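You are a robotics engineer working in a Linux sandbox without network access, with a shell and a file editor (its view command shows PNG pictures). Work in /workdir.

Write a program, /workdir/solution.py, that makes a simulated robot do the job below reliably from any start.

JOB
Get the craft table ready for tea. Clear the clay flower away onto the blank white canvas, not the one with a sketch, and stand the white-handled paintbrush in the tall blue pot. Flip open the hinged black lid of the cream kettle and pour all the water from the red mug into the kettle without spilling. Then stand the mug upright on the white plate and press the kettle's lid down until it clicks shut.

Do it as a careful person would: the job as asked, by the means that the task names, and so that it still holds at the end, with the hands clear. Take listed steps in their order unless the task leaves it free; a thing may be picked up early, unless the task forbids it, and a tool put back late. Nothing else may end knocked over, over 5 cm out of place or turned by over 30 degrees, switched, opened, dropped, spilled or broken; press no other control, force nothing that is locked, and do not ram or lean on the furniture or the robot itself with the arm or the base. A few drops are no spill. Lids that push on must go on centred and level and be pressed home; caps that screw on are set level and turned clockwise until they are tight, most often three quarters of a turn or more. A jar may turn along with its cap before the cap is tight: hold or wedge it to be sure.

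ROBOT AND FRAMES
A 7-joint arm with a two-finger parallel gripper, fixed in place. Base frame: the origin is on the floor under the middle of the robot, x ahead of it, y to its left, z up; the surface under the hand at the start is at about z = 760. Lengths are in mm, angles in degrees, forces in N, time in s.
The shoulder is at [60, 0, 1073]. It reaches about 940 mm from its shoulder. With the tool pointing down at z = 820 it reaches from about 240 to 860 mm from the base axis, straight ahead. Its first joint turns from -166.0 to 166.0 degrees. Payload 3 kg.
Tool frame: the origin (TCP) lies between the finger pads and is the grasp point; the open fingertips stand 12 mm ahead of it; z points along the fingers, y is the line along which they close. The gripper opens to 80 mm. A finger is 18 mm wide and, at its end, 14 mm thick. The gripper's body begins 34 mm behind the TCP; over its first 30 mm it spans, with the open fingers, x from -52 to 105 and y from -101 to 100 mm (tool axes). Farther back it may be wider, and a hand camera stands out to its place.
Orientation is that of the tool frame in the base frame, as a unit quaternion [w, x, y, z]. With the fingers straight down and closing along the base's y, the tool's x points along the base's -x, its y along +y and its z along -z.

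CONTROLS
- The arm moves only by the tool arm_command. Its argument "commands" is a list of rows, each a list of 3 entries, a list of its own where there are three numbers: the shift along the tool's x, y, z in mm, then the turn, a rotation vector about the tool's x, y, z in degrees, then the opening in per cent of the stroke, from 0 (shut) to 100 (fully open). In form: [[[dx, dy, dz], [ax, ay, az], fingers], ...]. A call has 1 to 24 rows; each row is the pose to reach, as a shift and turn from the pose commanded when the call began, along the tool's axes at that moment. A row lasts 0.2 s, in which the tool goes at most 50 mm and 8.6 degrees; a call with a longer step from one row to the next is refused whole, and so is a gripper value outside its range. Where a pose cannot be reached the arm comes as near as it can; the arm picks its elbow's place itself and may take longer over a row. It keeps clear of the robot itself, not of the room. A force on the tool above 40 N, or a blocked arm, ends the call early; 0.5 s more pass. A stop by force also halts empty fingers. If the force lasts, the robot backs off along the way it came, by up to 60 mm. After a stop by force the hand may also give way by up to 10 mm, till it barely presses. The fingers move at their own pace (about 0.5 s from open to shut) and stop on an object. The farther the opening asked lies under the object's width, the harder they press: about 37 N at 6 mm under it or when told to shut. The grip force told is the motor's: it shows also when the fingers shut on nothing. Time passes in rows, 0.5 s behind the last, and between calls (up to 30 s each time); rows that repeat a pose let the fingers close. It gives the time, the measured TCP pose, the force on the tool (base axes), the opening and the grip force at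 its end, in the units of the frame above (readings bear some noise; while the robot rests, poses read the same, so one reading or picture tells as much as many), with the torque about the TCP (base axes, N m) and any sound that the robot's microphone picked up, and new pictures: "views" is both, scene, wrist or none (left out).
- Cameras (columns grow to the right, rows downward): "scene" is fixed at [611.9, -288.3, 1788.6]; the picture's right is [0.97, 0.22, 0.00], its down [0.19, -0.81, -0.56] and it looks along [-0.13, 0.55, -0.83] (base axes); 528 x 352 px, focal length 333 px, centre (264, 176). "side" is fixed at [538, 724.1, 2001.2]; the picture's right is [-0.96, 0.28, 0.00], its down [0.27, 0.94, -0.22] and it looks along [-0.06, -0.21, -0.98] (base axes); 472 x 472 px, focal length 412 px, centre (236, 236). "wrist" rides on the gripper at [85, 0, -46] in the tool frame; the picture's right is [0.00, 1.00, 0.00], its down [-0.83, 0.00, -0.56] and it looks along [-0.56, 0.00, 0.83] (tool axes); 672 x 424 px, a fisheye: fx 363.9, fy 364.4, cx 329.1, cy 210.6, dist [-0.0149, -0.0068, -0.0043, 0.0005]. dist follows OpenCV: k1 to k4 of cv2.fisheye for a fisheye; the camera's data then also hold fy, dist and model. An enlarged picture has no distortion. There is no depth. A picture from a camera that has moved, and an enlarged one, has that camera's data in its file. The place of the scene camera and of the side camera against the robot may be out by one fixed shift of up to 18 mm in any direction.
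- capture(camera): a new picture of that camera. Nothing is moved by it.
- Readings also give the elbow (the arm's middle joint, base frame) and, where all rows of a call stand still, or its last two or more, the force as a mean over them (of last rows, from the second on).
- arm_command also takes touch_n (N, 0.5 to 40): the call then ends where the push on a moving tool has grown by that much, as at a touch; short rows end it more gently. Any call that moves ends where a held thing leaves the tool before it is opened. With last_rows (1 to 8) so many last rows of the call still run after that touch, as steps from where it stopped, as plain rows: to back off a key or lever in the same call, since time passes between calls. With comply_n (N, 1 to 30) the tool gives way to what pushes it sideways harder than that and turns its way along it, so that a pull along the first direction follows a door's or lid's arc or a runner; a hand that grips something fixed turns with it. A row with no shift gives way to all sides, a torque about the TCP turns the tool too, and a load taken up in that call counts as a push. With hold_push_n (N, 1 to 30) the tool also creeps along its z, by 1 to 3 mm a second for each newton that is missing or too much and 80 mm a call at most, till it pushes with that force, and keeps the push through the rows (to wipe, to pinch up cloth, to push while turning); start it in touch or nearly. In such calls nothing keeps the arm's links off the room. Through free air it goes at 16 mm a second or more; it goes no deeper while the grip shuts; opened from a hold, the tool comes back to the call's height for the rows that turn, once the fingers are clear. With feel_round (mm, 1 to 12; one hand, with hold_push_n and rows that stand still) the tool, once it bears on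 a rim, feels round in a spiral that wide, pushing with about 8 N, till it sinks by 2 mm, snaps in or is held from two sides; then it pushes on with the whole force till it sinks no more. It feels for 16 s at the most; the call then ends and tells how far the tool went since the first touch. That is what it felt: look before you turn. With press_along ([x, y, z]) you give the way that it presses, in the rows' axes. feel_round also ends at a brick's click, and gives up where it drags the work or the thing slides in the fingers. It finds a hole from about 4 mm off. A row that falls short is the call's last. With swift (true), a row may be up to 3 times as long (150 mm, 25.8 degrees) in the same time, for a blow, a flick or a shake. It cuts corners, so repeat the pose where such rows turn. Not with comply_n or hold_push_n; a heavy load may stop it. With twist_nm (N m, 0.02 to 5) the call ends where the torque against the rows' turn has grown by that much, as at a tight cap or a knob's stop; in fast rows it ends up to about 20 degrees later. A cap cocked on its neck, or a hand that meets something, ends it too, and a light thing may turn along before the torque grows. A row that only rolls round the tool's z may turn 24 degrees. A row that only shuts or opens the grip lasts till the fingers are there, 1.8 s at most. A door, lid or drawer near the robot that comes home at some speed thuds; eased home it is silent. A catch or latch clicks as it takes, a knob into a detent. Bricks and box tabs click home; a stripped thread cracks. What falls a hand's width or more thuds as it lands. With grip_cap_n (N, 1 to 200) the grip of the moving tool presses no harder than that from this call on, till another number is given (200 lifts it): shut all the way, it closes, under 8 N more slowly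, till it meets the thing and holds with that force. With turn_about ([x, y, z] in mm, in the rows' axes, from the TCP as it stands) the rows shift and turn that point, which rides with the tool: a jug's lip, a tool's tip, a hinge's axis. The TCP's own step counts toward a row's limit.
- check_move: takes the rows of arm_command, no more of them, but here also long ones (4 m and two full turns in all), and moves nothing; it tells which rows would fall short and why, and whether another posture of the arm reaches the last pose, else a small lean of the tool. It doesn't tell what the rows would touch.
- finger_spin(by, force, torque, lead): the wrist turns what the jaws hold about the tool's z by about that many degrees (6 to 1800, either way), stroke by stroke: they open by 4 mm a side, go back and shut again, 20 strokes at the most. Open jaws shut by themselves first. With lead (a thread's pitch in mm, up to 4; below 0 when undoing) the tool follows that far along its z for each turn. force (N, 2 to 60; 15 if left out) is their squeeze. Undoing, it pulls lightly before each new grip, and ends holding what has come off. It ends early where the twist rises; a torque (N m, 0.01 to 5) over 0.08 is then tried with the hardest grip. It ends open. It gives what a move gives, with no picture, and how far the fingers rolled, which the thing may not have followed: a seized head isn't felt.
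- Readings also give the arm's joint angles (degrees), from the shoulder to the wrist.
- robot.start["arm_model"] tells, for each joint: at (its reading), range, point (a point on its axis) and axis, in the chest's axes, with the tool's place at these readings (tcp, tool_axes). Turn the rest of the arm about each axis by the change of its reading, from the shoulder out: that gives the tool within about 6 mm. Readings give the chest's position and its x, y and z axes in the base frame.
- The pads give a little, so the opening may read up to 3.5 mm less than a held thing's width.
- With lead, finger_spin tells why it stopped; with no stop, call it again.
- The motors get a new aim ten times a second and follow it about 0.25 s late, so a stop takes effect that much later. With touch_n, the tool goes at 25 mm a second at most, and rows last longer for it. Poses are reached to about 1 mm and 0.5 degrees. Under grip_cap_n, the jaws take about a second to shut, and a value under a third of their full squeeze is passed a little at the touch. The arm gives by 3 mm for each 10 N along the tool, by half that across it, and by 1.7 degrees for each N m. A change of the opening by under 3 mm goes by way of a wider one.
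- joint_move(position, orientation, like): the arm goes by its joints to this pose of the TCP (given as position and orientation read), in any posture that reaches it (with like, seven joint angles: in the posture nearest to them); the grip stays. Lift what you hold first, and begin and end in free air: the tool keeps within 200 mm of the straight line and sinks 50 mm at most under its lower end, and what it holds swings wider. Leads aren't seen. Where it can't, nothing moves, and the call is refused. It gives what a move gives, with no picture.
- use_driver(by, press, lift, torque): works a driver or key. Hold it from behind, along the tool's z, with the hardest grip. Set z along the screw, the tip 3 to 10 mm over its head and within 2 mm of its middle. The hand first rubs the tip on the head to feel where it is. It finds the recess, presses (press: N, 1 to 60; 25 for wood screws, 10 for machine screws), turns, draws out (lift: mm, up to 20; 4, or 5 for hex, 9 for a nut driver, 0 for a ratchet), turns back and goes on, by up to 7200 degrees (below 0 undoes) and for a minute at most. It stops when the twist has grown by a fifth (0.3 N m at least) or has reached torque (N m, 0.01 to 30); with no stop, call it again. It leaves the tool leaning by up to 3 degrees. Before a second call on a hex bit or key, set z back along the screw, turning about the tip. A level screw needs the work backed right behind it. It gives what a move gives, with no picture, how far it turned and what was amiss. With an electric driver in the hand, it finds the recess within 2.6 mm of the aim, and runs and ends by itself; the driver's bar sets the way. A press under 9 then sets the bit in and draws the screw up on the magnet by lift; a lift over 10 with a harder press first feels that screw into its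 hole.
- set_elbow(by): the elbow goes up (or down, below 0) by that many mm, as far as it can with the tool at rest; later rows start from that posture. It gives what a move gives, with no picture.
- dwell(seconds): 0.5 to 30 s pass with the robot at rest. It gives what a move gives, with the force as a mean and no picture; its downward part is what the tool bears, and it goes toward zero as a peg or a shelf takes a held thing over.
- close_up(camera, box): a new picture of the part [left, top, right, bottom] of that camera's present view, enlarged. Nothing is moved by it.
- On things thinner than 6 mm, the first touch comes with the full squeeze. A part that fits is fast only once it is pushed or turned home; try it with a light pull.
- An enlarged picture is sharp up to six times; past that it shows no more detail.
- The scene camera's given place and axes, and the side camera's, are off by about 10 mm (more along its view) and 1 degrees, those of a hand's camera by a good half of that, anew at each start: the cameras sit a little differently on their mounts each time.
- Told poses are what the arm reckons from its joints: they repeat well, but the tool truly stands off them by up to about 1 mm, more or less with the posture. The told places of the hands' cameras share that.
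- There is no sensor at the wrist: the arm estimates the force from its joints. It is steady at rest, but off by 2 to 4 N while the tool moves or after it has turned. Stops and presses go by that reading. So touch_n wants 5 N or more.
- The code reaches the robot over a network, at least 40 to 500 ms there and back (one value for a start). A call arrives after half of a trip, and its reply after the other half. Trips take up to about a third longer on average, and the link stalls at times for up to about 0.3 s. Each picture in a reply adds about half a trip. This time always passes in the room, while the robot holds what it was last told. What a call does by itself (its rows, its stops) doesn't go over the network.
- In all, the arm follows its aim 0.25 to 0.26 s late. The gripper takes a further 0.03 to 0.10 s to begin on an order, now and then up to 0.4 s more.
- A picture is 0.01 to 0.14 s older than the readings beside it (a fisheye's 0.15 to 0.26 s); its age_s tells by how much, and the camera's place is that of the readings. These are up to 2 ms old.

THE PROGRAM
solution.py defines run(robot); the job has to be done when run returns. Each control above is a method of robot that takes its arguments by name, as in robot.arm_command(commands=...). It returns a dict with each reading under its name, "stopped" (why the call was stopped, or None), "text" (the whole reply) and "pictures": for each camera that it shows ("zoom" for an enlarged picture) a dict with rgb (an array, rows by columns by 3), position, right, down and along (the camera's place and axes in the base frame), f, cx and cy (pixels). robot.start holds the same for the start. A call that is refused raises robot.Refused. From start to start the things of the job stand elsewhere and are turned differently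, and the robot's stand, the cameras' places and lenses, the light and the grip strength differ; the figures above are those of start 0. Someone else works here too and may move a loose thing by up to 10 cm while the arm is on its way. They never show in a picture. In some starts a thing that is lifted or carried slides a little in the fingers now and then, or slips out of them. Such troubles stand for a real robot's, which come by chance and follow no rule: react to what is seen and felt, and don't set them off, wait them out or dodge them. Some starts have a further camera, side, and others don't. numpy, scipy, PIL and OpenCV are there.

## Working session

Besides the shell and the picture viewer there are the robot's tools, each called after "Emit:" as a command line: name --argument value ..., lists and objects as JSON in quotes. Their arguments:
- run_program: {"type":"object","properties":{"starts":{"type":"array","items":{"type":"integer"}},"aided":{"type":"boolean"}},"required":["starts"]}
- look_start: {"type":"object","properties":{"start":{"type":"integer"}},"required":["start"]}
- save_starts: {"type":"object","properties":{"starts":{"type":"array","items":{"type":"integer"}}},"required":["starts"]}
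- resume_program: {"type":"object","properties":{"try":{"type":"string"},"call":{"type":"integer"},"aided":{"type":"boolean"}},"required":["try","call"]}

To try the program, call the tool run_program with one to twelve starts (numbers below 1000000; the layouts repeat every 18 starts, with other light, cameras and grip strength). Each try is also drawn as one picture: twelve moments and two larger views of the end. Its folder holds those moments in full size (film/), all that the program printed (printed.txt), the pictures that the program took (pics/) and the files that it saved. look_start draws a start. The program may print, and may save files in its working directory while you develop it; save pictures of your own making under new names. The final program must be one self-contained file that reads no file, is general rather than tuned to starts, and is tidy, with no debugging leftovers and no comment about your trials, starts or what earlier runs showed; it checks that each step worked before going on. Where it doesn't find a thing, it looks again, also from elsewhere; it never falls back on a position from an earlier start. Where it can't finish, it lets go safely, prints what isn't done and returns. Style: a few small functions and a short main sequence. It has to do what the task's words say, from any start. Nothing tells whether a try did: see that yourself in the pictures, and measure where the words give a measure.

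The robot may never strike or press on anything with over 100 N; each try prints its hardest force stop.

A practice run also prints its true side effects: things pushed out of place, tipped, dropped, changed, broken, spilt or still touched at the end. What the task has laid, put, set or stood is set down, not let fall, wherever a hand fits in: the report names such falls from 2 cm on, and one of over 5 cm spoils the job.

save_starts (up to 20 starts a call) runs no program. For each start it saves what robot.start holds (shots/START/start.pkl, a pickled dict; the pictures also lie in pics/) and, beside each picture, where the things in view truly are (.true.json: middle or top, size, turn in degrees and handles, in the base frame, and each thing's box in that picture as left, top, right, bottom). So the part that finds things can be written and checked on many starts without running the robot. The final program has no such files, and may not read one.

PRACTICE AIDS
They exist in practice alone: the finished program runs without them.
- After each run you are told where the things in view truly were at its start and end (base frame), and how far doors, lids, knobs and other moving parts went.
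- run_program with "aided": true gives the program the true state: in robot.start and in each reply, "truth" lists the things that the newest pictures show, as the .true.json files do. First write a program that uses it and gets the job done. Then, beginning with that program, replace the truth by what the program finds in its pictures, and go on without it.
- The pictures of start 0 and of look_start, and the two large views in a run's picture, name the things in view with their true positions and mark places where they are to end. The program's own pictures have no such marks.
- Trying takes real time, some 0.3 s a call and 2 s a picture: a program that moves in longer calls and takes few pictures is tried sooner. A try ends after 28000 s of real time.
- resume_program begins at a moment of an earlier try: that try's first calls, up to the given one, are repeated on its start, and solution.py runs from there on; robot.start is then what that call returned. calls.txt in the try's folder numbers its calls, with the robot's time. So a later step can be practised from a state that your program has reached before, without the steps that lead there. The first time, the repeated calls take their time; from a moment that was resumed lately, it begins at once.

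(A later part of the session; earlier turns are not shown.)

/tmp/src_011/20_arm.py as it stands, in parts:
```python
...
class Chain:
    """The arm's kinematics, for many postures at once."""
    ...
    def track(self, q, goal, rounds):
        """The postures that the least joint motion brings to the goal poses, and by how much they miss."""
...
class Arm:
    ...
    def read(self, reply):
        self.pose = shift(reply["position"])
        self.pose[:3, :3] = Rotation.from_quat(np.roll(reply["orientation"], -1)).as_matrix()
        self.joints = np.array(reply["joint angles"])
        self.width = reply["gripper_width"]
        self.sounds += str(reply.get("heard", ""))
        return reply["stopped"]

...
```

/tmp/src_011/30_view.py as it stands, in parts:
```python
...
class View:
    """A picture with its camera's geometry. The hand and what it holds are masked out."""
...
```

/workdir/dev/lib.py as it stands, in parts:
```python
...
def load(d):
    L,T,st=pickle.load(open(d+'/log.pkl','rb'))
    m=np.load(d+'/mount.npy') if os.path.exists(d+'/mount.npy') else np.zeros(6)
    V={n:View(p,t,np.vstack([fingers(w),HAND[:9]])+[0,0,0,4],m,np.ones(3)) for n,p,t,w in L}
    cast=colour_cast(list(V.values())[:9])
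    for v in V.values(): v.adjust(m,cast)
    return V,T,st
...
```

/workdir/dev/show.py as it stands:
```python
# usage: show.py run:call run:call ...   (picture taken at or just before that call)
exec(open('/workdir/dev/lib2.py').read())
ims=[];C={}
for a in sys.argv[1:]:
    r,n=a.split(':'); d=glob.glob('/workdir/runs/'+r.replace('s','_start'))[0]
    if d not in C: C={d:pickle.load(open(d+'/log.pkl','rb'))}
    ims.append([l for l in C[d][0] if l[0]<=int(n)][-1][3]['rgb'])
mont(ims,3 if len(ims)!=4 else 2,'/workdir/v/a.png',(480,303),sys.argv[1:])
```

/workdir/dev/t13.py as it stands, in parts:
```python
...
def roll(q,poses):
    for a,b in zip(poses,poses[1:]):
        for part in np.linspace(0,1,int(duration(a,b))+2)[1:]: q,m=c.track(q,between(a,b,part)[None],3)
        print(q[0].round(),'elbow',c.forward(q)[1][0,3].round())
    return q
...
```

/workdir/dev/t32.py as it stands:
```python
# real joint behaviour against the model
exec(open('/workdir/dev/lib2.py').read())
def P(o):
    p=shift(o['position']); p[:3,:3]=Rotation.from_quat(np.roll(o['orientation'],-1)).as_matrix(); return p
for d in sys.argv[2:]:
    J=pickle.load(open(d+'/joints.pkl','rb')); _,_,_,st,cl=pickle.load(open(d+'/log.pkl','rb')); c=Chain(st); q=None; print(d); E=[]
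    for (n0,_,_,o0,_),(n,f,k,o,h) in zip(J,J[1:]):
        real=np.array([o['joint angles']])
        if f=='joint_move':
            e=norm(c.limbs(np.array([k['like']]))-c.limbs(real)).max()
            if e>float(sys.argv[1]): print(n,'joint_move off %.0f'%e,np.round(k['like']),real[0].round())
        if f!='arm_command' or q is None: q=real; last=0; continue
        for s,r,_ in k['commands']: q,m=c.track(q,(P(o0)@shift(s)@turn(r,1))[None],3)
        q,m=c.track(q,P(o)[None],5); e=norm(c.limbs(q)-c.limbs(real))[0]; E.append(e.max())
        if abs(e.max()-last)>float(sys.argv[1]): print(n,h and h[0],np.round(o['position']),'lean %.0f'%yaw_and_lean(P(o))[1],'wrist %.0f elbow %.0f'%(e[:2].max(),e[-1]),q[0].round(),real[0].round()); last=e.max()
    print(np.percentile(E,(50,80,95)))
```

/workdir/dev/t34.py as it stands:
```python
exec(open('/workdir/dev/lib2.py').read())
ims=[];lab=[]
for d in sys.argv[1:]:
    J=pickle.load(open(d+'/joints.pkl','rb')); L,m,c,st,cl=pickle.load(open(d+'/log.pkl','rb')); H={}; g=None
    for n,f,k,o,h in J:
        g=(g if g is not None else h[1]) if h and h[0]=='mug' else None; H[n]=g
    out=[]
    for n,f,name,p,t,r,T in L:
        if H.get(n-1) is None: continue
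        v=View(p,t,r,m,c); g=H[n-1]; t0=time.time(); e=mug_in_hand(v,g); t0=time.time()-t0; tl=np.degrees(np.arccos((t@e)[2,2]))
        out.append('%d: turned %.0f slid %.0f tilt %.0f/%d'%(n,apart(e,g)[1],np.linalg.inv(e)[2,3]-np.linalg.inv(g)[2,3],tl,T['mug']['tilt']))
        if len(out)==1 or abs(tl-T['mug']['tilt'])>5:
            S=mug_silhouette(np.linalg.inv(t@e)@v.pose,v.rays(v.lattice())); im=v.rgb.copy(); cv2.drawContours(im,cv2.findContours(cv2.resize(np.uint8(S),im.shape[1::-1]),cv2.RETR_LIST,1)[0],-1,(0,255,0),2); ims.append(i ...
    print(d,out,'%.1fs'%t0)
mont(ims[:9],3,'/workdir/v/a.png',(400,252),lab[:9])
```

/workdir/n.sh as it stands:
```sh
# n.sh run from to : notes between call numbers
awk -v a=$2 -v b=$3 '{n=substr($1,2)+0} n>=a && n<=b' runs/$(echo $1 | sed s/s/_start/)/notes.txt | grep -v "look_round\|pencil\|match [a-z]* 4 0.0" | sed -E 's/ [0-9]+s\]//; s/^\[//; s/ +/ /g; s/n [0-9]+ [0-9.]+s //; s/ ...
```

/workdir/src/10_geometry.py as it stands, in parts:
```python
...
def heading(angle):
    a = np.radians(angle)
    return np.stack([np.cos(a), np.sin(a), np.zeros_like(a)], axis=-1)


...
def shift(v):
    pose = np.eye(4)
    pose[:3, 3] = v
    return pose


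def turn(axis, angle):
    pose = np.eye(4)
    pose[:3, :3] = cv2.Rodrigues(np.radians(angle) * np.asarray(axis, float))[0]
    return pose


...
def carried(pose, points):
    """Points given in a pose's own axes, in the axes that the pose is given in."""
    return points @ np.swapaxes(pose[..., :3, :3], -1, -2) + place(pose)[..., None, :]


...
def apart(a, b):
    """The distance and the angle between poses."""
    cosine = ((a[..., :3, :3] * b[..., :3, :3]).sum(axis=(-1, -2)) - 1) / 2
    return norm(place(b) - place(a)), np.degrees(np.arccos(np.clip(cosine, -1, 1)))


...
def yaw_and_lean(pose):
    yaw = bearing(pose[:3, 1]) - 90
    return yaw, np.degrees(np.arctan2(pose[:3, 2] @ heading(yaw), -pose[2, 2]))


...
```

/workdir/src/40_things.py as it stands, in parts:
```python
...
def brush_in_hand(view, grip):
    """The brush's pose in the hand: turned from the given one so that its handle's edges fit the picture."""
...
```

Emit:
run_program --starts '[48,49,42,51,39,40,43,44,53,41,52,37]' --aided true

```text
start 48: the program ran to its end; ended at 639 s after 380 calls; force stops 0; side effects: none; picture: runs/015_start48/film.png
truly, at the start (base frame, mm): clay flower middle [699.0, 381.0, 789.0], turned -180.0 degrees; blank canvas middle [600.0, 29.0, 768.0], turned -90.0 degrees; flat paintbrush middle [536.0, 457.0, 772.0], turned 99.0 degrees; brush pot top [972.0, 76.0, 764.0], turned 7.0 degrees; kettle lid middle [313.0, 411.0, 959.0], turned to -0.0 degrees (shut 0.0, open 82.0); mug middle [399.0, 166.0, 807.0], turned -18.0 degrees; kettle middle [341.0, 417.0, 858.0], turned 13.0 degrees; side plate middle [436.0, 716.0, 770.0], turned -79.0 degrees
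truly, at the end (base frame, mm): clay flower middle [577.0, 28.0, 794.0], turned 164.0 degrees; blank canvas middle [600.0, 29.0, 768.0], turned -90.0 degrees; flat paintbrush middle [951.0, 92.0, 853.0], turned 143.0 degrees; brush pot top [972.0, 76.0, 764.0], turned 7.0 degrees; kettle lid middle [311.0, 411.0, 959.0], turned to -0.0 degrees (shut 0.0, open 82.0); mug middle [423.0, 706.0, 814.0], turned -165.0 degrees; kettle middle [338.0, 418.0, 858.0], turned 15.0 degrees; side plate middle [436.0, 716.0, 770.0], turned -79.0 degrees
truly, parts that move: kettle lid turns from 0 (shut) to 82 (open) degrees: -0 at the start, -0 to 82 on the way, -0 at the end; kettle switch turns from 0 (shut) to 14 (open) degrees: -0 at the start, -0 to -0 on the way, 0 at the end; silver bottle flip lid turns from 0 (shut) to 150 (open) degrees: -0 at the start, -0 to -0 on the way, -0 at the end; dryer switch turns from -10 (shut) to 10 (open) degrees: -10 at the start, -10 to -10 on the way, -10 at the end; dryer heat dial turns from -50 (shut) to 50 (open) degrees: -50 at the start, -50 to -50 on the way, -50 at the end; ivory bottle flip lid turns from 0 (shut) to 150 (open) degrees: -0 at the start, -0 to -0 on the way, -0 at the end; stone taupe bottle flip lid turns from 0 (shut) to 150 (open) degrees: -0 at the start, -0 to -0 on the way, -0 at the end; raw sienna bottle flip lid turns from 0 (shut) to 150 (open) degrees: 0 at the start, 0 to 0 on the way, 0 at the end
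Setback while trying to stand the white-handled paintbrush in the blue pot: what is held has turned in the fingers
Setback while trying to stand the white-handled paintbrush in the blue pot: what is held has turned in the fingers
Setback while trying to stand the white-handled paintbrush in the blue pot: what is held has turned in the fingers
Setback while trying to stand the white-handled paintbrush in the blue pot: what is held has turned in the fingers

start 49: the program ran to its end; ended at 706 s after 357 calls; force stops 0; side effects: none; picture: runs/015_start49/film.png
truly, at the start (base frame, mm): clay flower middle [699.0, 331.0, 789.0], turned -180.0 degrees; blank canvas middle [607.0, -2.0, 768.0], turned -102.0 degrees; flat paintbrush middle [584.0, 257.0, 772.0], turned -7.0 degrees; brush pot top [942.0, 60.0, 764.0], turned 148.0 degrees; kettle lid middle [377.0, 426.0, 959.0], turned to -0.0 degrees (shut 0.0, open 82.0); mug middle [304.0, 164.0, 807.0], turned 100.0 degrees; kettle middle [405.0, 421.0, 858.0], turned -9.0 degrees; side plate middle [317.0, 821.0, 770.0], turned 92.0 degrees
truly, at the end (base frame, mm): clay flower middle [583.0, -4.0, 794.0], turned 166.0 degrees; blank canvas middle [607.0, -2.0, 768.0], turned -102.0 degrees; flat paintbrush middle [963.0, 58.0, 845.0], turned -15.0 degrees; brush pot top [942.0, 60.0, 764.0], turned 148.0 degrees; kettle lid middle [374.0, 427.0, 959.0], turned to -0.0 degrees (shut 0.0, open 82.0); mug middle [329.0, 820.0, 814.0], turned -12.0 degrees; kettle middle [402.0, 423.0, 858.0], turned -6.0 degrees; side plate middle [317.0, 821.0, 770.0], turned 92.0 degrees
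truly, parts that move: kettle lid turns from 0 (shut) to 82 (open) degrees: -0 at the start, -0 to 82 on the way, -0 at the end; kettle switch turns from 0 (shut) to 14 (open) degrees: -0 at the start, -0 to -0 on the way, 0 at the end; silver bottle flip lid turns from 0 (shut) to 150 (open) degrees: -0 at the start, -0 to -0 on the way, -0 at the end; dryer switch turns from -10 (shut) to 10 (open) degrees: -10 at the start, -10 to -10 on the way, -10 at the end; ivory bottle flip lid turns from 0 (shut) to 150 (open) degrees: -0 at the start, -0 to -0 on the way, -0 at the end; dryer heat dial turns from -50 (shut) to 50 (open) degrees: -50 at the start, -50 to -50 on the way, -50 at the end; stone taupe bottle flip lid turns from 0 (shut) to 150 (open) degrees: -0 at the start, -0 to -0 on the way, -0 at the end; slate grey bottle flip lid turns from 0 (shut) to 150 (open) degrees: 0 at the start, 0 to 0 on the way, 0 at the end
Setback while trying to stand the white-handled paintbrush in the blue pot: what is held has turned in the fingers
Setback while trying to pour the water from the red mug into the kettle: what is held has turned in the fingers

start 42: the program ran to its end; ended at 608 s after 364 calls; force stops 0; side effects: none; picture: runs/015_start42/film.png
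truly, at the start (base frame, mm): clay flower middle [700.0, 381.0, 789.0], turned 180.0 degrees; blank canvas middle [670.0, 34.0, 768.0], turned 73.0 degrees; flat paintbrush middle [583.0, 305.0, 772.0], turned -1.0 degrees; brush pot top [924.0, 96.0, 764.0], turned 149.0 degrees; kettle lid middle [364.0, 449.0, 959.0], turned to -0.0 degrees (shut 0.0, open 82.0); mug middle [329.0, 66.0, 807.0], turned 172.0 degrees; kettle middle [336.0, 450.0, 858.0], turned 180.0 degrees; side plate middle [316.0, 755.0, 770.0], turned 14.0 degrees
truly, at the end (base frame, mm): clay flower middle [648.0, 31.0, 794.0], turned 164.0 degrees; blank canvas middle [670.0, 34.0, 768.0], turned 73.0 degrees; flat paintbrush middle [898.0, 101.0, 853.0], turned 165.0 degrees; brush pot top [924.0, 96.0, 764.0], turned 149.0 degrees; kettle lid middle [366.0, 450.0, 959.0], turned to -0.0 degrees (shut 0.0, open 82.0); mug middle [329.0, 755.0, 814.0], turned 2.0 degrees; kettle middle [338.0, 451.0, 858.0], turned 179.0 degrees; side plate middle [316.0, 755.0, 770.0], turned 14.0 degrees
truly, parts that move: kettle lid turns from 0 (shut) to 82 (open) degrees: -0 at the start, -0 to 82 on the way, -0 at the end; kettle switch turns from 0 (shut) to 14 (open) degrees: -0 at the start, -0 to -0 on the way, 0 at the end; silver bottle flip lid turns from 0 (shut) to 150 (open) degrees: -0 at the start, -0 to -0 on the way, -0 at the end; dryer switch turns from -10 (shut) to 10 (open) degrees: -10 at the start, -10 to -10 on the way, -10 at the end; dryer heat dial turns from -50 (shut) to 50 (open) degrees: -50 at the start, -50 to -50 on the way, -50 at the end; ivory bottle flip lid turns from 0 (shut) to 150 (open) degrees: -0 at the start, -0 to -0 on the way, -0 at the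 end; stone taupe bottle flip lid turns from 0 (shut) to 150 (open) degrees: -0 at the start, -0 to -0 on the way, -0 at the end; right table drawer slides from 0 (shut) to 330 (open) mm: 0 at the start, 0 to 0 on the way, 0 at the end
Setback while trying to stand the mug on the white plate: what is held has turned in the fingers

start 51: the program ran to its end; ended at 821 s after 386 calls; force stops 0; side effects: none; picture: runs/015_start51/film.png
truly, at the start (base frame, mm): clay flower middle [749.0, 381.0, 789.0], turned -180.0 degrees; blank canvas middle [654.0, 52.0, 768.0], turned 104.0 degrees; flat paintbrush middle [645.0, 345.0, 772.0], turned 108.0 degrees; brush pot top [962.0, 35.0, 764.0], turned 164.0 degrees; kettle lid middle [380.0, 437.0, 959.0], turned to -0.0 degrees (shut 0.0, open 82.0); mug middle [465.0, 113.0, 807.0], turned -63.0 degrees; kettle middle [352.0, 443.0, 858.0], turned 169.0 degrees; side plate middle [349.0, 790.0, 770.0], turned 133.0 degrees
truly, at the end (base frame, mm): clay flower middle [633.0, 55.0, 794.0], turned 178.0 degrees; blank canvas middle [654.0, 52.0, 768.0], turned 104.0 degrees; flat paintbrush middle [940.0, 51.0, 855.0], turned 142.0 degrees; brush pot top [962.0, 35.0, 764.0], turned 164.0 degrees; kettle lid middle [380.0, 438.0, 959.0], turned to -0.0 degrees (shut 0.0, open 82.0); mug middle [377.0, 772.0, 814.0], turned -1.0 degrees; kettle middle [352.0, 444.0, 858.0], turned 169.0 degrees; side plate middle [349.0, 790.0, 770.0], turned 133.0 degrees
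truly, parts that move: kettle lid turns from 0 (shut) to 82 (open) degrees: -0 at the start, -0 to 82 on the way, -0 at the end; kettle switch turns from 0 (shut) to 14 (open) degrees: -0 at the start, -0 to -0 on the way, 0 at the end; silver bottle flip lid turns from 0 (shut) to 150 (open) degrees: -0 at the start, -0 to -0 on the way, -0 at the end; dryer switch turns from -10 (shut) to 10 (open) degrees: -10 at the start, -10 to -10 on the way, -10 at the end; dryer heat dial turns from -50 (shut) to 50 (open) degrees: -50 at the start, -50 to -50 on the way, -50 at the end; ivory bottle flip lid turns from 0 (shut) to 150 (open) degrees: -0 at the start, -0 to -0 on the way, -0 at the end; stone taupe bottle flip lid turns from 0 (shut) to 150 (open) degrees: -0 at the start, -0 to -0 on the way, -0 at the end; right table drawer slides from 0 (shut) to 330 (open) mm: 0 at the start, 0 to 0 on the way, 0 at the end
Setback while trying to stand the white-handled paintbrush in the blue pot: what is held has turned in the fingers
Setback while trying to pour the water from the red mug into the kettle: the arm fell short
Setback while trying to stand the mug on the white plate: what is held has turned in the fingers

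start 39: the program ran to its end; ended at 635 s after 353 calls; force stops 0; side effects: none; picture: runs/015_start39/film.png
truly, at the start (base frame, mm): clay flower middle [700.0, 381.0, 789.0], turned 180.0 degrees; blank canvas middle [613.0, 62.0, 768.0], turned -87.0 degrees; flat paintbrush middle [607.0, 307.0, 772.0], turned 95.0 degrees; brush pot top [901.0, 86.0, 764.0], turned 74.0 degrees; kettle lid middle [423.0, 409.0, 959.0], turned to -0.0 degrees (shut 0.0, open 82.0); mug middle [343.0, 59.0, 807.0], turned -113.0 degrees; kettle middle [403.0, 390.0, 858.0], turned -136.0 degrees; side plate middle [424.0, 736.0, 770.0], turned -151.0 degrees
truly, at the end (base frame, mm): clay flower middle [591.0, 62.0, 794.0], turned 166.0 degrees; blank canvas middle [613.0, 62.0, 768.0], turned -87.0 degrees; flat paintbrush middle [916.0, 71.0, 845.0], turned -49.0 degrees; brush pot top [901.0, 86.0, 764.0], turned 74.0 degrees; kettle lid middle [423.0, 410.0, 959.0], turned to -0.0 degrees (shut 0.0, open 82.0); mug middle [409.0, 732.0, 814.0], turned -180.0 degrees; kettle middle [402.0, 391.0, 858.0], turned -137.0 degrees; side plate middle [424.0, 736.0, 770.0], turned -151.0 degrees
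truly, parts that move: kettle lid turns from 0 (shut) to 82 (open) degrees: -0 at the start, -0 to 81.8 on the way, -0 at the end; kettle switch turns from 0 (shut) to 14 (open) degrees: -0 at the start, -0 to -0 on the way, 0 at the end; silver bottle flip lid turns from 0 (shut) to 150 (open) degrees: -0 at the start, -0 to -0 on the way, -0 at the end; dryer switch turns from -10 (shut) to 10 (open) degrees: -10 at the start, -10 to -10 on the way, -10 at the end; dryer heat dial turns from -50 (shut) to 50 (open) degrees: -50 at the start, -50 to -50 on the way, -50 at the end; ivory bottle flip lid turns from 0 (shut) to 150 (open) degrees: -0 at the start, -0 to -0 on the way, -0 at the end; stone taupe bottle flip lid turns from 0 (shut) to 150 (open) degrees: -0 at the start, -0 to -0 on the way, -0 at the end; slate grey bottle flip lid turns from 0 (shut) to 150 (open) degrees: 0 at the start, 0 to 0 on the way, 0 at the end

start 40: the program ran to its end; ended at 581 s after 347 calls; force stops 0; side effects: none; picture: runs/015_start40/film.png
truly, at the start (base frame, mm): clay flower middle [699.0, 331.0, 789.0], turned -180.0 degrees; blank canvas middle [676.0, -15.0, 768.0], turned 166.0 degrees; flat paintbrush middle [532.0, 286.0, 772.0], turned -96.0 degrees; brush pot top [958.0, 5.0, 764.0], turned 98.0 degrees; kettle lid middle [329.0, 359.0, 959.0], turned to -0.0 degrees (shut 0.0, open 82.0); mug middle [359.0, 107.0, 807.0], turned -161.0 degrees; kettle middle [337.0, 332.0, 858.0], turned -71.0 degrees; side plate middle [407.0, 656.0, 770.0], turned -165.0 degrees
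truly, at the end (base frame, mm): clay flower middle [651.0, -15.0, 794.0], turned 165.0 degrees; blank canvas middle [676.0, -15.0, 768.0], turned 166.0 degrees; flat paintbrush middle [938.0, 23.0, 853.0], turned 141.0 degrees; brush pot top [958.0, 5.0, 764.0], turned 98.0 degrees; kettle lid middle [329.0, 358.0, 959.0], turned to -0.0 degrees (shut 0.0, open 82.0); mug middle [397.0, 667.0, 814.0], turned 152.0 degrees; kettle middle [337.0, 331.0, 858.0], turned -72.0 degrees; side plate middle [407.0, 656.0, 770.0], turned -165.0 degrees
truly, parts that move: kettle lid turns from 0 (shut) to 82 (open) degrees: -0 at the start, -0 to 81.8 on the way, -0 at the end; silver bottle flip lid turns from 0 (shut) to 150 (open) degrees: -0 at the start, -0 to -0 on the way, -0 at the end; dryer switch turns from -10 (shut) to 10 (open) degrees: -10 at the start, -10 to -10 on the way, -10 at the end; ivory bottle flip lid turns from 0 (shut) to 150 (open) degrees: -0 at the start, -0 to -0 on the way, -0 at the end; dryer heat dial turns from -50 (shut) to 50 (open) degrees: -50 at the start, -50 to -50 on the way, -50 at the end; stone taupe bottle flip lid turns from 0 (shut) to 150 (open) degrees: -0 at the start, -0 to -0 on the way, -0 at the end; kettle switch turns from 0 (shut) to 14 (open) degrees: -0 at the start, -0 to -0 on the way, 0 at the end; slate grey bottle flip lid turns from 0 (shut) to 150 (open) degrees: 0 at the start, 0 to 0 on the way, 0 at the end
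Setback while trying to stand the mug on the white plate: what is held has turned in the fingers

start 43: the program ran to its end; ended at 595 s after 354 calls; force stops 0; side effects: none; picture: runs/015_start43/film.png
truly, at the start (base frame, mm): clay flower middle [699.0, 231.0, 789.0], turned -180.0 degrees; blank canvas middle [671.0, -108.0, 768.0], turned -146.0 degrees; flat paintbrush middle [543.0, 259.0, 772.0], turned -72.0 degrees; brush pot top [945.0, -92.0, 764.0], turned -125.0 degrees; kettle lid middle [280.0, 306.0, 959.0], turned to -0.0 degrees (shut 0.0, open 82.0); mug middle [454.0, 79.0, 807.0], turned 152.0 degrees; kettle middle [308.0, 308.0, 858.0], turned 5.0 degrees; side plate middle [430.0, 612.0, 770.0], turned -108.0 degrees
truly, at the end (base frame, mm): clay flower middle [647.0, -107.0, 794.0], turned 150.0 degrees; blank canvas middle [671.0, -108.0, 768.0], turned -146.0 degrees; flat paintbrush middle [966.0, -91.0, 845.0], turned 8.0 degrees; brush pot top [945.0, -92.0, 764.0], turned -125.0 degrees; kettle lid middle [280.0, 303.0, 959.0], turned to -0.0 degrees (shut 0.0, open 82.0); mug middle [415.0, 619.0, 814.0], turned 162.0 degrees; kettle middle [308.0, 302.0, 858.0], turned -1.0 degrees; side plate middle [430.0, 612.0, 770.0], turned -108.0 degrees
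truly, parts that move: kettle lid turns from 0 (shut) to 82 (open) degrees: -0 at the start, -0 to 82 on the way, -0 at the end; silver bottle flip lid turns from 0 (shut) to 150 (open) degrees: -0 at the start, -0 to -0 on the way, -0 at the end; ivory bottle flip lid turns from 0 (shut) to 150 (open) degrees: -0 at the start, -0 to -0 on the way, -0 at the end; stone taupe bottle flip lid turns from 0 (shut) to 150 (open) degrees: -0 at the start, -0 to -0 on the way, -0 at the end; dryer switch turns from -10 (shut) to 10 (open) degrees: -10 at the start, -10 to -10 on the way, -10 at the end; dryer heat dial turns from -50 (shut) to 50 (open) degrees: -50 at the start, -50 to -50 on the way, -50 at the end; right table drawer slides from 0 (shut) to 330 (open) mm: 0 at the start, 0 to 0 on the way, 0 at the end; kettle switch turns from 0 (shut) to 14 (open) degrees: -0 at the start, -0 to -0 on the way, 0 at the end

start 44: the program ran to its end; ended at 597 s after 353 calls; force stops 0; side effects: none; picture: runs/015_start44/film.png
truly, at the start (base frame, mm): clay flower middle [749.0, 281.0, 789.0], turned -180.0 degrees; blank canvas middle [724.0, -56.0, 768.0], turned 110.0 degrees; flat paintbrush middle [612.0, 431.0, 772.0], turned 58.0 degrees; brush pot top [938.0, 25.0, 764.0], turned 83.0 degrees; kettle lid middle [406.0, 386.0, 959.0], turned to -0.0 degrees (shut 0.0, open 82.0); mug middle [308.0, 155.0, 807.0], turned -66.0 degrees; kettle middle [396.0, 412.0, 858.0], turned 113.0 degrees; side plate middle [472.0, 786.0, 770.0], turned -169.0 degrees
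truly, at the end (base frame, mm): clay flower middle [702.0, -61.0, 794.0], turned 164.0 degrees; blank canvas middle [724.0, -56.0, 768.0], turned 110.0 degrees; flat paintbrush middle [953.0, 11.0, 845.0], turned -42.0 degrees; brush pot top [938.0, 25.0, 764.0], turned 83.0 degrees; kettle lid middle [408.0, 383.0, 959.0], turned to -0.0 degrees (shut 0.0, open 82.0); mug middle [459.0, 786.0, 814.0], turned 178.0 degrees; kettle middle [399.0, 410.0, 858.0], turned 110.0 degrees; side plate middle [472.0, 786.0, 770.0], turned -169.0 degrees
truly, parts that move: kettle lid turns from 0 (shut) to 82 (open) degrees: -0 at the start, -0 to 82 on the way, -0 at the end; kettle switch turns from 0 (shut) to 14 (open) degrees: -0 at the start, -0 to -0 on the way, 0 at the end; silver bottle flip lid turns from 0 (shut) to 150 (open) degrees: -0 at the start, -0 to -0 on the way, -0 at the end; ivory bottle flip lid turns from 0 (shut) to 150 (open) degrees: -0 at the start, -0 to -0 on the way, -0 at the end; dryer switch turns from -10 (shut) to 10 (open) degrees: -10 at the start, -10 to -10 on the way, -10 at the end; dryer heat dial turns from -50 (shut) to 50 (open) degrees: -50 at the start, -50 to -50 on the way, -50 at the end; stone taupe bottle flip lid turns from 0 (shut) to 150 (open) degrees: -0 at the start, -0 to -0 on the way, -0 at the end; raw sienna bottle flip lid turns from 0 (shut) to 150 (open) degrees: 0 at the start, 0 to 0 on the way, 0 at the end

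start 53: the program ran to its end; ended at 646 s after 344 calls; force stops 0; side effects: none; picture: runs/015_start53/film.png
truly, at the start (base frame, mm): clay flower middle [835.0, -296.0, 789.0], turned 135.0 degrees; blank canvas middle [557.0, -494.0, 768.0], turned 134.0 degrees; flat paintbrush middle [734.0, -220.0, 772.0], turned -64.0 degrees; brush pot top [680.0, -611.0, 764.0], turned -174.0 degrees; kettle lid middle [545.0, -36.0, 959.0], turned to -0.0 degrees (shut 0.0, open 82.0); mug middle [438.0, -199.0, 807.0], turned -142.0 degrees; kettle middle [527.0, -14.0, 858.0], turned 129.0 degrees; side plate middle [759.0, 151.0, 770.0], turned -103.0 degrees
truly, at the end (base frame, mm): clay flower middle [540.0, -477.0, 794.0], turned 120.0 degrees; blank canvas middle [557.0, -494.0, 768.0], turned 134.0 degrees; flat paintbrush middle [688.0, -630.0, 845.0], turned -72.0 degrees; brush pot top [680.0, -611.0, 764.0], turned -174.0 degrees; kettle lid middle [545.0, -36.0, 959.0], turned to -0.0 degrees (shut 0.0, open 82.0); mug middle [751.0, 149.0, 814.0], turned -169.0 degrees; kettle middle [527.0, -14.0, 858.0], turned 130.0 degrees; side plate middle [759.0, 151.0, 770.0], turned -103.0 degrees
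truly, parts that move: kettle lid turns from 0 (shut) to 82 (open) degrees: -0 at the start, -0 to 82 on the way, -0 at the end; kettle switch turns from 0 (shut) to 14 (open) degrees: -0 at the start, -0 to -0 on the way, 0 at the end; dryer switch turns from -10 (shut) to 10 (open) degrees: -10 at the start, -10 to -10 on the way, -10 at the end; silver bottle flip lid turns from 0 (shut) to 150 (open) degrees: -0 at the start, -0 to -0 on the way, -0 at the end; ivory bottle flip lid turns from 0 (shut) to 150 (open) degrees: -0 at the start, -0 to -0 on the way, -0 at the end; stone taupe bottle flip lid turns from 0 (shut) to 150 (open) degrees: -0 at the start, -0 to -0 on the way, -0 at the end; dryer heat dial turns from -50 (shut) to 50 (open) degrees: -50 at the start, -50 to -50 on the way, -50 at the end
Setback while trying to stand the white-handled paintbrush in the blue pot: what is held has turned in the fingers

start 41: the program ran to its end; ended at 569 s after 355 calls; force stops 0; side effects: none; picture: runs/015_start41/film.png
truly, at the start (base frame, mm): clay flower middle [699.0, 331.0, 789.0], turned -180.0 degrees; blank canvas middle [683.0, -5.0, 768.0], turned 6.0 degrees; flat paintbrush middle [555.0, 203.0, 772.0], turned 62.0 degrees; brush pot top [967.0, 34.0, 764.0], turned 115.0 degrees; kettle lid middle [343.0, 424.0, 959.0], turned to -0.0 degrees (shut 0.0, open 82.0); mug middle [379.0, 83.0, 807.0], turned -173.0 degrees; kettle middle [315.0, 418.0, 858.0], turned -168.0 degrees; side plate middle [320.0, 779.0, 770.0], turned -46.0 degrees; kettle switch middle [271.0, 508.0, 782.0], turned to -0.0 degrees (shut 0.0, open 14.0)
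truly, at the end (base frame, mm): clay flower middle [660.0, -5.0, 794.0], turned 165.0 degrees; blank canvas middle [683.0, -5.0, 768.0], turned 6.0 degrees; flat paintbrush middle [988.0, 30.0, 845.0], turned -11.0 degrees; brush pot top [967.0, 34.0, 764.0], turned 115.0 degrees; kettle lid middle [343.0, 424.0, 959.0], turned to -0.0 degrees (shut 0.0, open 82.0); mug middle [305.0, 776.0, 814.0], turned -155.0 degrees; kettle middle [316.0, 418.0, 858.0], turned -168.0 degrees; side plate middle [320.0, 779.0, 770.0], turned -46.0 degrees
truly, parts that move: kettle lid turns from 0 (shut) to 82 (open) degrees: -0 at the start, -0 to 82 on the way, -0 at the end; kettle switch turns from 0 (shut) to 14 (open) degrees: -0 at the start, -0 to -0 on the way, 0 at the end; silver bottle flip lid turns from 0 (shut) to 150 (open) degrees: -0 at the start, -0 to -0 on the way, -0 at the end; dryer switch turns from -10 (shut) to 10 (open) degrees: -10 at the start, -10 to -10 on the way, -10 at the end; ivory bottle flip lid turns from 0 (shut) to 150 (open) degrees: -0 at the start, -0 to -0 on the way, -0 at the end; dryer heat dial turns from -50 (shut) to 50 (open) degrees: -50 at the start, -50 to -50 on the way, -50 at the end; stone taupe bottle flip lid turns from 0 (shut) to 150 (open) degrees: -0 at the start, -0 to -0 on the way, -0 at the end; slate grey bottle flip lid turns from 0 (shut) to 150 (open) degrees: 0 at the start, 0 to 0 on the way, 0 at the end

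start 52: the program ran to its end; ended at 565 s after 339 calls; force stops 0; side effects: none; picture: runs/015_start52/film.png
truly, at the start (base frame, mm): clay flower middle [750.0, 281.0, 789.0], turned 180.0 degrees; blank canvas middle [670.0, -83.0, 768.0], turned 90.0 degrees; flat paintbrush middle [604.0, 264.0, 772.0], turned -107.0 degrees; brush pot top [829.0, -73.0, 764.0], turned 154.0 degrees; kettle lid middle [370.0, 317.0, 959.0], turned to -0.0 degrees (shut 0.0, open 82.0); mug middle [500.0, 138.0, 807.0], turned 178.0 degrees; kettle middle [397.0, 318.0, 858.0], turned 4.0 degrees; side plate middle [440.0, 737.0, 770.0], turned 143.0 degrees
truly, at the end (base frame, mm): clay flower middle [647.0, -81.0, 794.0], turned 135.0 degrees; blank canvas middle [670.0, -83.0, 768.0], turned 90.0 degrees; flat paintbrush middle [848.0, -64.0, 844.0], turned 25.0 degrees; brush pot top [829.0, -73.0, 764.0], turned 154.0 degrees; kettle lid middle [368.0, 317.0, 959.0], turned to -0.0 degrees (shut 0.0, open 82.0); mug middle [426.0, 740.0, 814.0], turned 177.0 degrees; kettle middle [395.0, 319.0, 858.0], turned 6.0 degrees; side plate middle [440.0, 737.0, 770.0], turned 143.0 degrees
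truly, parts that move: kettle lid turns from 0 (shut) to 82 (open) degrees: -0 at the start, -0 to 82 on the way, -0 at the end; kettle switch turns from 0 (shut) to 14 (open) degrees: -0 at the start, -0 to -0 on the way, 0 at the end; silver bottle flip lid turns from 0 (shut) to 150 (open) degrees: -0 at the start, -0 to -0 on the way, -0 at the end; ivory bottle flip lid turns from 0 (shut) to 150 (open) degrees: -0 at the start, -0 to -0 on the way, -0 at the end; dryer switch turns from -10 (shut) to 10 (open) degrees: -10 at the start, -10 to -10 on the way, -10 at the end; dryer heat dial turns from -50 (shut) to 50 (open) degrees: -50 at the start, -50 to -50 on the way, -50 at the end; stone taupe bottle flip lid turns from 0 (shut) to 150 (open) degrees: -0 at the start, -0 to -0 on the way, -0 at the end

start 37: the program ran to its end; ended at 636 s after 401 calls; force stops 0; side effects: none; picture: runs/015_start37/film.png
truly, at the start (base frame, mm): clay flower middle [699.0, 381.0, 789.0], turned -180.0 degrees; blank canvas middle [694.0, 51.0, 768.0], turned -91.0 degrees; flat paintbrush middle [587.0, 343.0, 772.0], turned -101.0 degrees; brush pot top [903.0, 101.0, 764.0], turned -7.0 degrees; kettle lid middle [364.0, 449.0, 959.0], turned to -0.0 degrees (shut 0.0, open 82.0); mug middle [343.0, 248.0, 807.0], turned -64.0 degrees; kettle middle [336.0, 450.0, 858.0], turned -180.0 degrees; side plate middle [400.0, 754.0, 770.0], turned 47.0 degrees
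truly, at the end (base frame, mm): clay flower middle [672.0, 49.0, 794.0], turned 164.0 degrees; blank canvas middle [694.0, 51.0, 768.0], turned -91.0 degrees; flat paintbrush middle [878.0, 108.0, 853.0], turned 166.0 degrees; brush pot top [903.0, 101.0, 764.0], turned -7.0 degrees; kettle lid middle [363.0, 449.0, 959.0], turned to -0.0 degrees (shut 0.0, open 82.0); mug middle [390.0, 752.0, 814.0], turned 174.0 degrees; kettle middle [335.0, 450.0, 858.0], turned 179.0 degrees; side plate middle [400.0, 754.0, 770.0], turned 47.0 degrees
truly, parts that move: kettle lid turns from 0 (shut) to 82 (open) degrees: -0 at the start, -0 to 82 on the way, -0 at the end; kettle switch turns from 0 (shut) to 14 (open) degrees: -0 at the start, -0 to -0 on the way, 0 at the end; silver bottle flip lid turns from 0 (shut) to 150 (open) degrees: -0 at the start, -0 to -0 on the way, -0 at the end; dryer switch turns from -10 (shut) to 10 (open) degrees: -10 at the start, -10 to -10 on the way, -10 at the end; dryer heat dial turns from -50 (shut) to 50 (open) degrees: -50 at the start, -50 to -50 on the way, -50 at the end; ivory bottle flip lid turns from 0 (shut) to 150 (open) degrees: -0 at the start, -0 to -0 on the way, -0 at the end; stone taupe bottle flip lid turns from 0 (shut) to 150 (open) degrees: -0 at the start, -0 to -0 on the way, -0 at the end; slate grey bottle flip lid turns from 0 (shut) to 150 (open) degrees: 0 at the start, 0 to 0 on the way, 0 at the end
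Setback while trying to pour the water from the red mug into the kettle: stopped in row 3: the held thing left the tool; the commanded pose is now the measured one
```

```bash
cd /workdir; export OMP_NUM_THREADS=1 OPENBLAS_NUM_THREADS=1; cat > dev/t36.py <<'E'
# brush in hand: estimate against truth; and its final pose
exec(open('/workdir/dev/lib2.py').read())
D=[]
for d in sys.argv[1:]:
    J=pickle.load(open(d+'/joints.pkl','rb')); L,m,c,st,cl=pickle.load(open(d+'/log.pkl','rb')); H={}; g=None
    for n,f,k,o,h in J:
        g=(g if g is not None else h[1]) if h and h[0]=='brush' else None; H[n]=g
    out=[]; ang=lambda e: np.degrees(np.arctan2(-e[2,0],-e[0,0]))
    for n,f,name,p,t,r,T in L:
        if H.get(n-1) is None: continue
        v=View(p,t,r,m,c); g=H[n-1]; e=brush_in_hand(v,g); b=T['flat paintbrush']; lean=yaw_and_lean(t)[1]
        along=heading(b['yaw'])@heading(yaw_and_lean(t)[0]); a=(b['tilt'] if along>0 else 180-b['tilt'])-lean
        cen=carried(np.linalg.inv(t),np.array([b['centre']],float))[0]
        out.append('%d: nom %.0f est %.0f true %.0f c%s'%(n,ang(g),ang(e),a,cen.round().astype(int))); D.append((d[5:]+':%d'%n,(p,t,r,m,c),g,a))
    b=L[-1][-1]['flat paintbrush']; print(d[5:],*out,'| end',b['tilt'],b['foot_top_z'])
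old=pickle.load(open('cache/held_brush.pkl','rb')) if os.path.exists('cache/held_brush.pkl') else []
pickle.dump(list({x[0]:x for x in old+D}.values()),open('cache/held_brush.pkl','wb'))
E
python dev/t36.py runs/013* runs/014* runs/015*; python dev/t34.py runs/015* | tr -d "'"; sh n.sh 015s51 255 320 | grep -v "take_mug"
```

```text
013_start46 213: nom 0 est 2 true 1 c[27  0 10] 216: nom 0 est 4 true 0 c[26 -1 10] | end 59 [763.0, 926.0]
013_start47 168: nom 20 est 20 true 21 c[35  0 25] 171: nom 20 est 22 true 21 c[35 -1 26] | end 79 [763.0, 926.0]
014_start38 165: nom 15 est 18 true 17 c[32  0 22] 168: nom 15 est 12 true 17 c[31 -1 22] | end 78 [763.0, 927.0]
014_start46 166: nom 0 est 0 true -0 c[15  0  9] 169: nom 0 est 2 true -0 c[15 -1  9] | end 62 [763.0, 927.0]
015_start37 165: nom 30 est 34 true 31 c[ 8 -1 21] 168: nom 30 est 36 true 28 c[ 8  0 21] | end 109 [764.0, 942.0]
015_start39 166: nom -0 est -2 true 0 c[37  0 10] 169: nom -0 est 4 true 4 c[38  0 14] | end 59 [763.0, 926.0]
015_start40 151: nom 30 est 30 true 30 c[26  1 28] 154: nom 30 est 30 true 14 c[26  0 28] | end 108 [764.0, 943.0]
015_start41 165: nom 30 est 30 true 30 c[ 9  0 19] 168: nom 30 est 28 true 30 c[ 8  0 20] | end 64 [763.0, 927.0]
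015_start42 166: nom 30 est 30 true 30 c[ 9  0 20] 169: nom 30 est 28 true 30 c[ 8  0 20] | end 108 [763.0, 943.0]
015_start43 166: nom 30 est 30 true 30 c[10  0 19] 169: nom 30 est 30 true 30 c[10  0 20] | end 62 [763.0, 927.0]
015_start44 165: nom -0 est 0 true 0 c[16  0  9] 168: nom -0 est 0 true 0 c[16  0 10] | end 61 [763.0, 927.0]
015_start48 151: nom 30 est 30 true 30 c[28  0 29] 154: nom 30 est 42 true 14 c[27  0 29] 162: nom 30 est 30 true 30 c[27  0 29] 170: nom 30 est 30 true 30 c[27  0 30] 173: nom 30 est 42 true 14 c[28  1 30] 181: nom 30 est 30 true 30 c[27  0 29] 189: nom 30 est 30 true 30 c[27  1 30] 192: nom 30 est 30 true 18 c[27  0 30] | end 108 [764.0, 942.0]
015_start49 150: nom 30 est 42 true 40 c[ 6 -1 24] 158: nom 30 est 42 true 40 c[ 7  0 24] 161: nom 30 est 42 true 40 c[ 6  0 25] | end 68 [763.0, 927.0]
015_start51 166: nom 15 est 28 true 19 c[29  1 26] 174: nom 15 est 28 true 20 c[29  1 26] 177: nom 15 est 26 true 19 c[29  0 26] | end 104 [764.0, 946.0]
015_start52 152: nom 30 est 32 true 30 c[ 7  0 19] 155: nom 30 est 34 true 30 c[ 7  1 19] | end 58 [763.0, 926.0]
015_start53 149: nom 15 est 34 true 31 c[28  1 32] 157: nom 15 est 36 true 32 c[28  1 33] 160: nom 15 est 34 true 33 c[29  1 34] | end 61 [763.0, 926.0]
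runs/015_start37 [332: turned 4 slid 0 tilt 4/2, 340: turned 4 slid 0 tilt 110/113, 349: turned 4 slid 0 tilt 4/2] 0.4s
runs/015_start39 [284: turned 2 slid -3 tilt 2/2, 292: turned 8 slid 0 tilt 106/110, 301: turned 8 slid 0 tilt 0/5] 0.3s
runs/015_start40 [270: turned 4 slid 3 tilt 4/5, 278: turned 6 slid -0 tilt 108/110, 287: turned 12 slid 6 tilt 12/12, 295: turned 12 slid 6 tilt 0/2] 0.3s
runs/015_start41 [286: turned 6 slid 0 tilt 6/2, 294: turned 4 slid -3 tilt 110/113, 303: turned 6 slid -3 tilt 6/2] 0.3s
runs/015_start42 [287: turned 6 slid -3 tilt 6/2, 295: turned 6 slid -3 tilt 108/113, 304: turned 8 slid -3 tilt 8/5, 312: turned 8 slid -3 tilt 0/5] 0.3s
runs/015_start43 [285: turned 2 slid -0 tilt 2/2, 293: turned 4 slid 0 tilt 110/113, 302: turned 4 slid 0 tilt 4/2] 0.3s
runs/015_start44 [284: turned 2 slid -3 tilt 2/1, 292: turned 2 slid -3 tilt 112/113, 301: turned 2 slid -3 tilt 2/1] 0.3s
runs/015_start48 [311: turned 6 slid -3 tilt 6/2, 319: turned 2 slid 0 tilt 112/113, 328: turned 4 slid 0 tilt 4/2] 0.4s
runs/015_start49 [279: turned 8 slid 0 tilt 8/4, 288: turned 6 slid 0 tilt 2/4, 296: turned 8 slid 0 tilt 114/118, 305: turned 8 slid 0 tilt 0/4] 0.4s
runs/015_start51 [293: turned 2 slid -3 tilt 2/1, 307: turned 6 slid -3 tilt 6/5, 315: turned 6 slid -3 tilt 108/109, 324: turned 8 slid -3 tilt 8/5, 332: turned 8 slid -3 tilt 0/2] 0.3s
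runs/015_start52 [270: turned 4 slid 0 tilt 4/1, 278: turned 6 slid 0 tilt 108/114, 287: turned 6 slid 0 tilt 6/1] 0.3s
runs/015_start53 [275: turned 4 slid -3 tilt 4/1, 283: turned 4 slid -3 tilt 110/114, 292: turned 6 slid -3 tilt 6/4] 0.3s
257 match plate 4 0.636 err(0.2,-1,0|0)
257 match plate 4 0.636 err(0.2,-1,0|0)
272 match mug 4 0.401 err(0.5,-0.5,0|0.4)
272 match mug 4 0.412 err(0.9,-0.9,0|0.5)
274 plan mug pick_up pref 8 effort 3.9 twist 81 lean 22 sw 0 [421. 123. 838.]
279 match mug 1 0.440 err(0.1,0.7,0|1.3)
284 arm {grip_cap_n: 200} z 835.6 w 6 F [0.6,0,0.5] 
285 INHAND mug [ 26.1 -41.2 20.7] tilt 2 z 857 w 6.0
287 plan kettle pour_water pref 4.2 effort 1.3 twist 166 lean -92 sw - [ 421. 412. 1124.]
293 mug in hand turned 2; tilt est 2 true 1
293 match kettle 1 0.150 err(-0.5,-2.7,0|1.4)
295 INHAND mug [ 25.1 -42.1 22.9] tilt 51 z 1104 w 5.7
302 plan kettle pour_water pref 4.2 effort 7 twist 146 lean -92 sw - [ 410. 402. 1124.]
307 mug in hand turned 6; tilt est 6 true 5
307 match kettle 1 0.179 err(0.3,-1.1,0|0.9)
315 mug in hand turned 6; tilt est 108 true 109
318 ===== pour_water True
319 plan plate put_on pref 2.8 effort 0.9 twist 95 lean 22 sw 35 [348. 738. 842.]
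```

```bash
cd /workdir && export OMP_NUM_THREADS=1 OPENBLAS_NUM_THREADS=1; python - <<'E'
exec(open('/workdir/dev/lib2.py').read())
def P(o):
    p=shift(o['position']); p[:3,:3]=Rotation.from_quat(np.roll(o['orientation'],-1)).as_matrix(); return p
d='runs/015_start51'; J=pickle.load(open(d+'/joints.pkl','rb')); st=pickle.load(open(d+'/log.pkl','rb'))[3]; c=Chain(st); print(c.low,c.high)
for (_,_,_,o0,_),(n,f,k,o,h) in zip(J,J[1:]):
    if n==287: q=np.array([o['joint angles']])
    if 288<=n<=299 and f=='arm_command':
        for s,r,_ in k['commands']: g=P(o0)@shift(s)@turn(r,1); q,m=c.track(q,g[None],3)
        print(n,np.round(o['position']),np.round(apart(g,P(o))),np.round(o['joint angles']),q[0].round(),np.round(o['elbow']))
E
python dev/t32.py 40 runs/015_start{37,39,40,41,42,43,44,48,49,52,53} | sed 's/\. / /g; s/  */ /g' | grep -v "^\[" | cut -c1-140; python dev/show.py 015s48:151 015s48:154 015s48:192 015s51:166 015s51:177 015s37:168
```

```text
[-164.  -99. -164.    6. -164.  -33. -209.] [164.  99. 164. 174. 164. 179. 119.]
288 [ 467.   42. 1209.] [1. 0.] [  -1.  -26.   -3.  125.   20.   85. -103.] [   1.  -25.   -4.  125.   20.   84. -103.] [  -2.   -4. 1394.]
289 [ 469.  281. 1210.] [1. 0.] [  18.   -4.    9.  101.   18.   96. -129.] [  18.   -4.    9.  102.   18.   96. -128.] [ 114.   31. 1394.]
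290 [ 350.  512. 1211.] [1. 0.] [  38.   23.   26.   67.    2.  111. -146.] [  38.   23.   25.   67.    3.  111. -146.] [ 190.  146. 1335.]
291 [ 380.  556. 1155.] [1. 0.] [  42.   36.   25.   56.   -2.  110. -145.] [  42.   35.   24.   56.   -1.  110. -146.] [ 220.  189. 1286.]
294 [ 453.  429. 1167.] [1. 0.] [  27.   21.   24.   76.   -0.  106. -160.] [  29.   21.   21.   75.    0.  106. -160.] [ 208.  112. 1342.]
295 [ 452.  430. 1110.] [1. 0.] [  23.   -8.   25.  133.  -14.   25. -150.] [  25.   -8.   22.  133.  -16.   24. -149.] [  72.   43. 1397.]
296 [ 444.  424. 1114.] [1. 0.] [ -10.  -16.   50.  139.  -61.   -1. -104.] [ -5. -14.  45. 138. -67.   1. -99.] [  35.   69. 1391.]
297 [ 434.  419. 1121.] [1. 0.] [ -36.  -45.   79.  151.  -11.  -33. -127.] [   1.  -17.   46.  135. -139.   16.  -24.] [ -62.  192. 1308.]
298 [ 433.  417. 1121.] [14. 19.] [ -35.  -40.   82.  152.   -0.  -33. -138.] [   6.  -21.   48.  145. -147.   42.  -10.] [ -51.  177. 1324.]
299 [ 433.  418. 1121.] [1. 0.] [ -35.  -40.   82.  152.   -0.  -32. -138.] [  -0.  -17.   47.  134. -139.   16.  -23.] [ -51.  177. 1324.]
runs/015_start37
runs/015_start39
173 None [ 610 97 1209.] lean 82 wrist 30 elbow 61 [ 117 54 -111 134 -46 24 102.] [ 113 65 -109 137 -25 18 87.]
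runs/015_start40
274 mug [ 328 410 1122.] lean -65 wrist 116 elbow 163 [ -2 -47 59 160 -18 -12 -121.] [ 32 -28 23 149 -100 16 -60.]
275 mug [ 316 403 1123.] lean -84 wrist 145 elbow 311 [ -15 -71 77 166 -3 -32 -110.] [ 37 -30 27 154 -126 36 -30.]
runs/015_start41
runs/015_start42
273 None [385 77 890.] lean 30 wrist 15 elbow 40 [-46 -33 80 162 9 40 108.] [-48 -40 84 161 19 41 100.]
281 mug [ 343 173 1210.] lean 30 wrist 13 elbow 44 [-13 -44 42 128 -1 96 106.] [-21 -50 46 128 3 96 100.]
runs/015_start43
runs/015_start44
runs/015_start48
312 mug [ 241 416 1171.] lean 31 wrist 38 elbow 133 [-14 -57 66 118 20 86 80.] [ 2 -33 63 119 -1 82 99.]
313 mug [ 246 412 1114.] lean -25 wrist 16 elbow 82 [ -6 -35 52 133 52 82 66.] [ 17 -25 35 134 41 72 74.]
315 mug [ 263 397 1121.] lean -65 wrist 4 elbow 40 [ -5 -19 41 137 70 95 52.] [ 18 -15 20 137 66 89 54.]
runs/015_start49
275 mug [ 317 397 1210.] lean 30 wrist 42 elbow 145 [-19 -63 58 125 33 72 35.] [ 2 -40 51 127 6 63 56.]
276 mug [ 249 469 1210.] lean 29 wrist 18 elbow 64 [-44 -66 68 87 34 117 96.] [-39 -53 77 89 24 111 106.]
277 mug [ 249 469 1147.] lean 30 wrist 29 elbow 107 [-41 -71 71 96 38 112 97.] [-35 -49 83 98 21 102 112.]
283 mug [ 248 470 1210.] lean 29 wrist 18 elbow 60 [-36 -38 86 89 12 108 117.] [-39 -51 78 89 22 111 108.]
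284 mug [ 310 394 1210.] lean 26 wrist 7 elbow 24 [ -0 -35 53 121 3 75 74.] [ -5 -39 56 120 7 75 70.]
runs/015_start52
runs/015_start53
```

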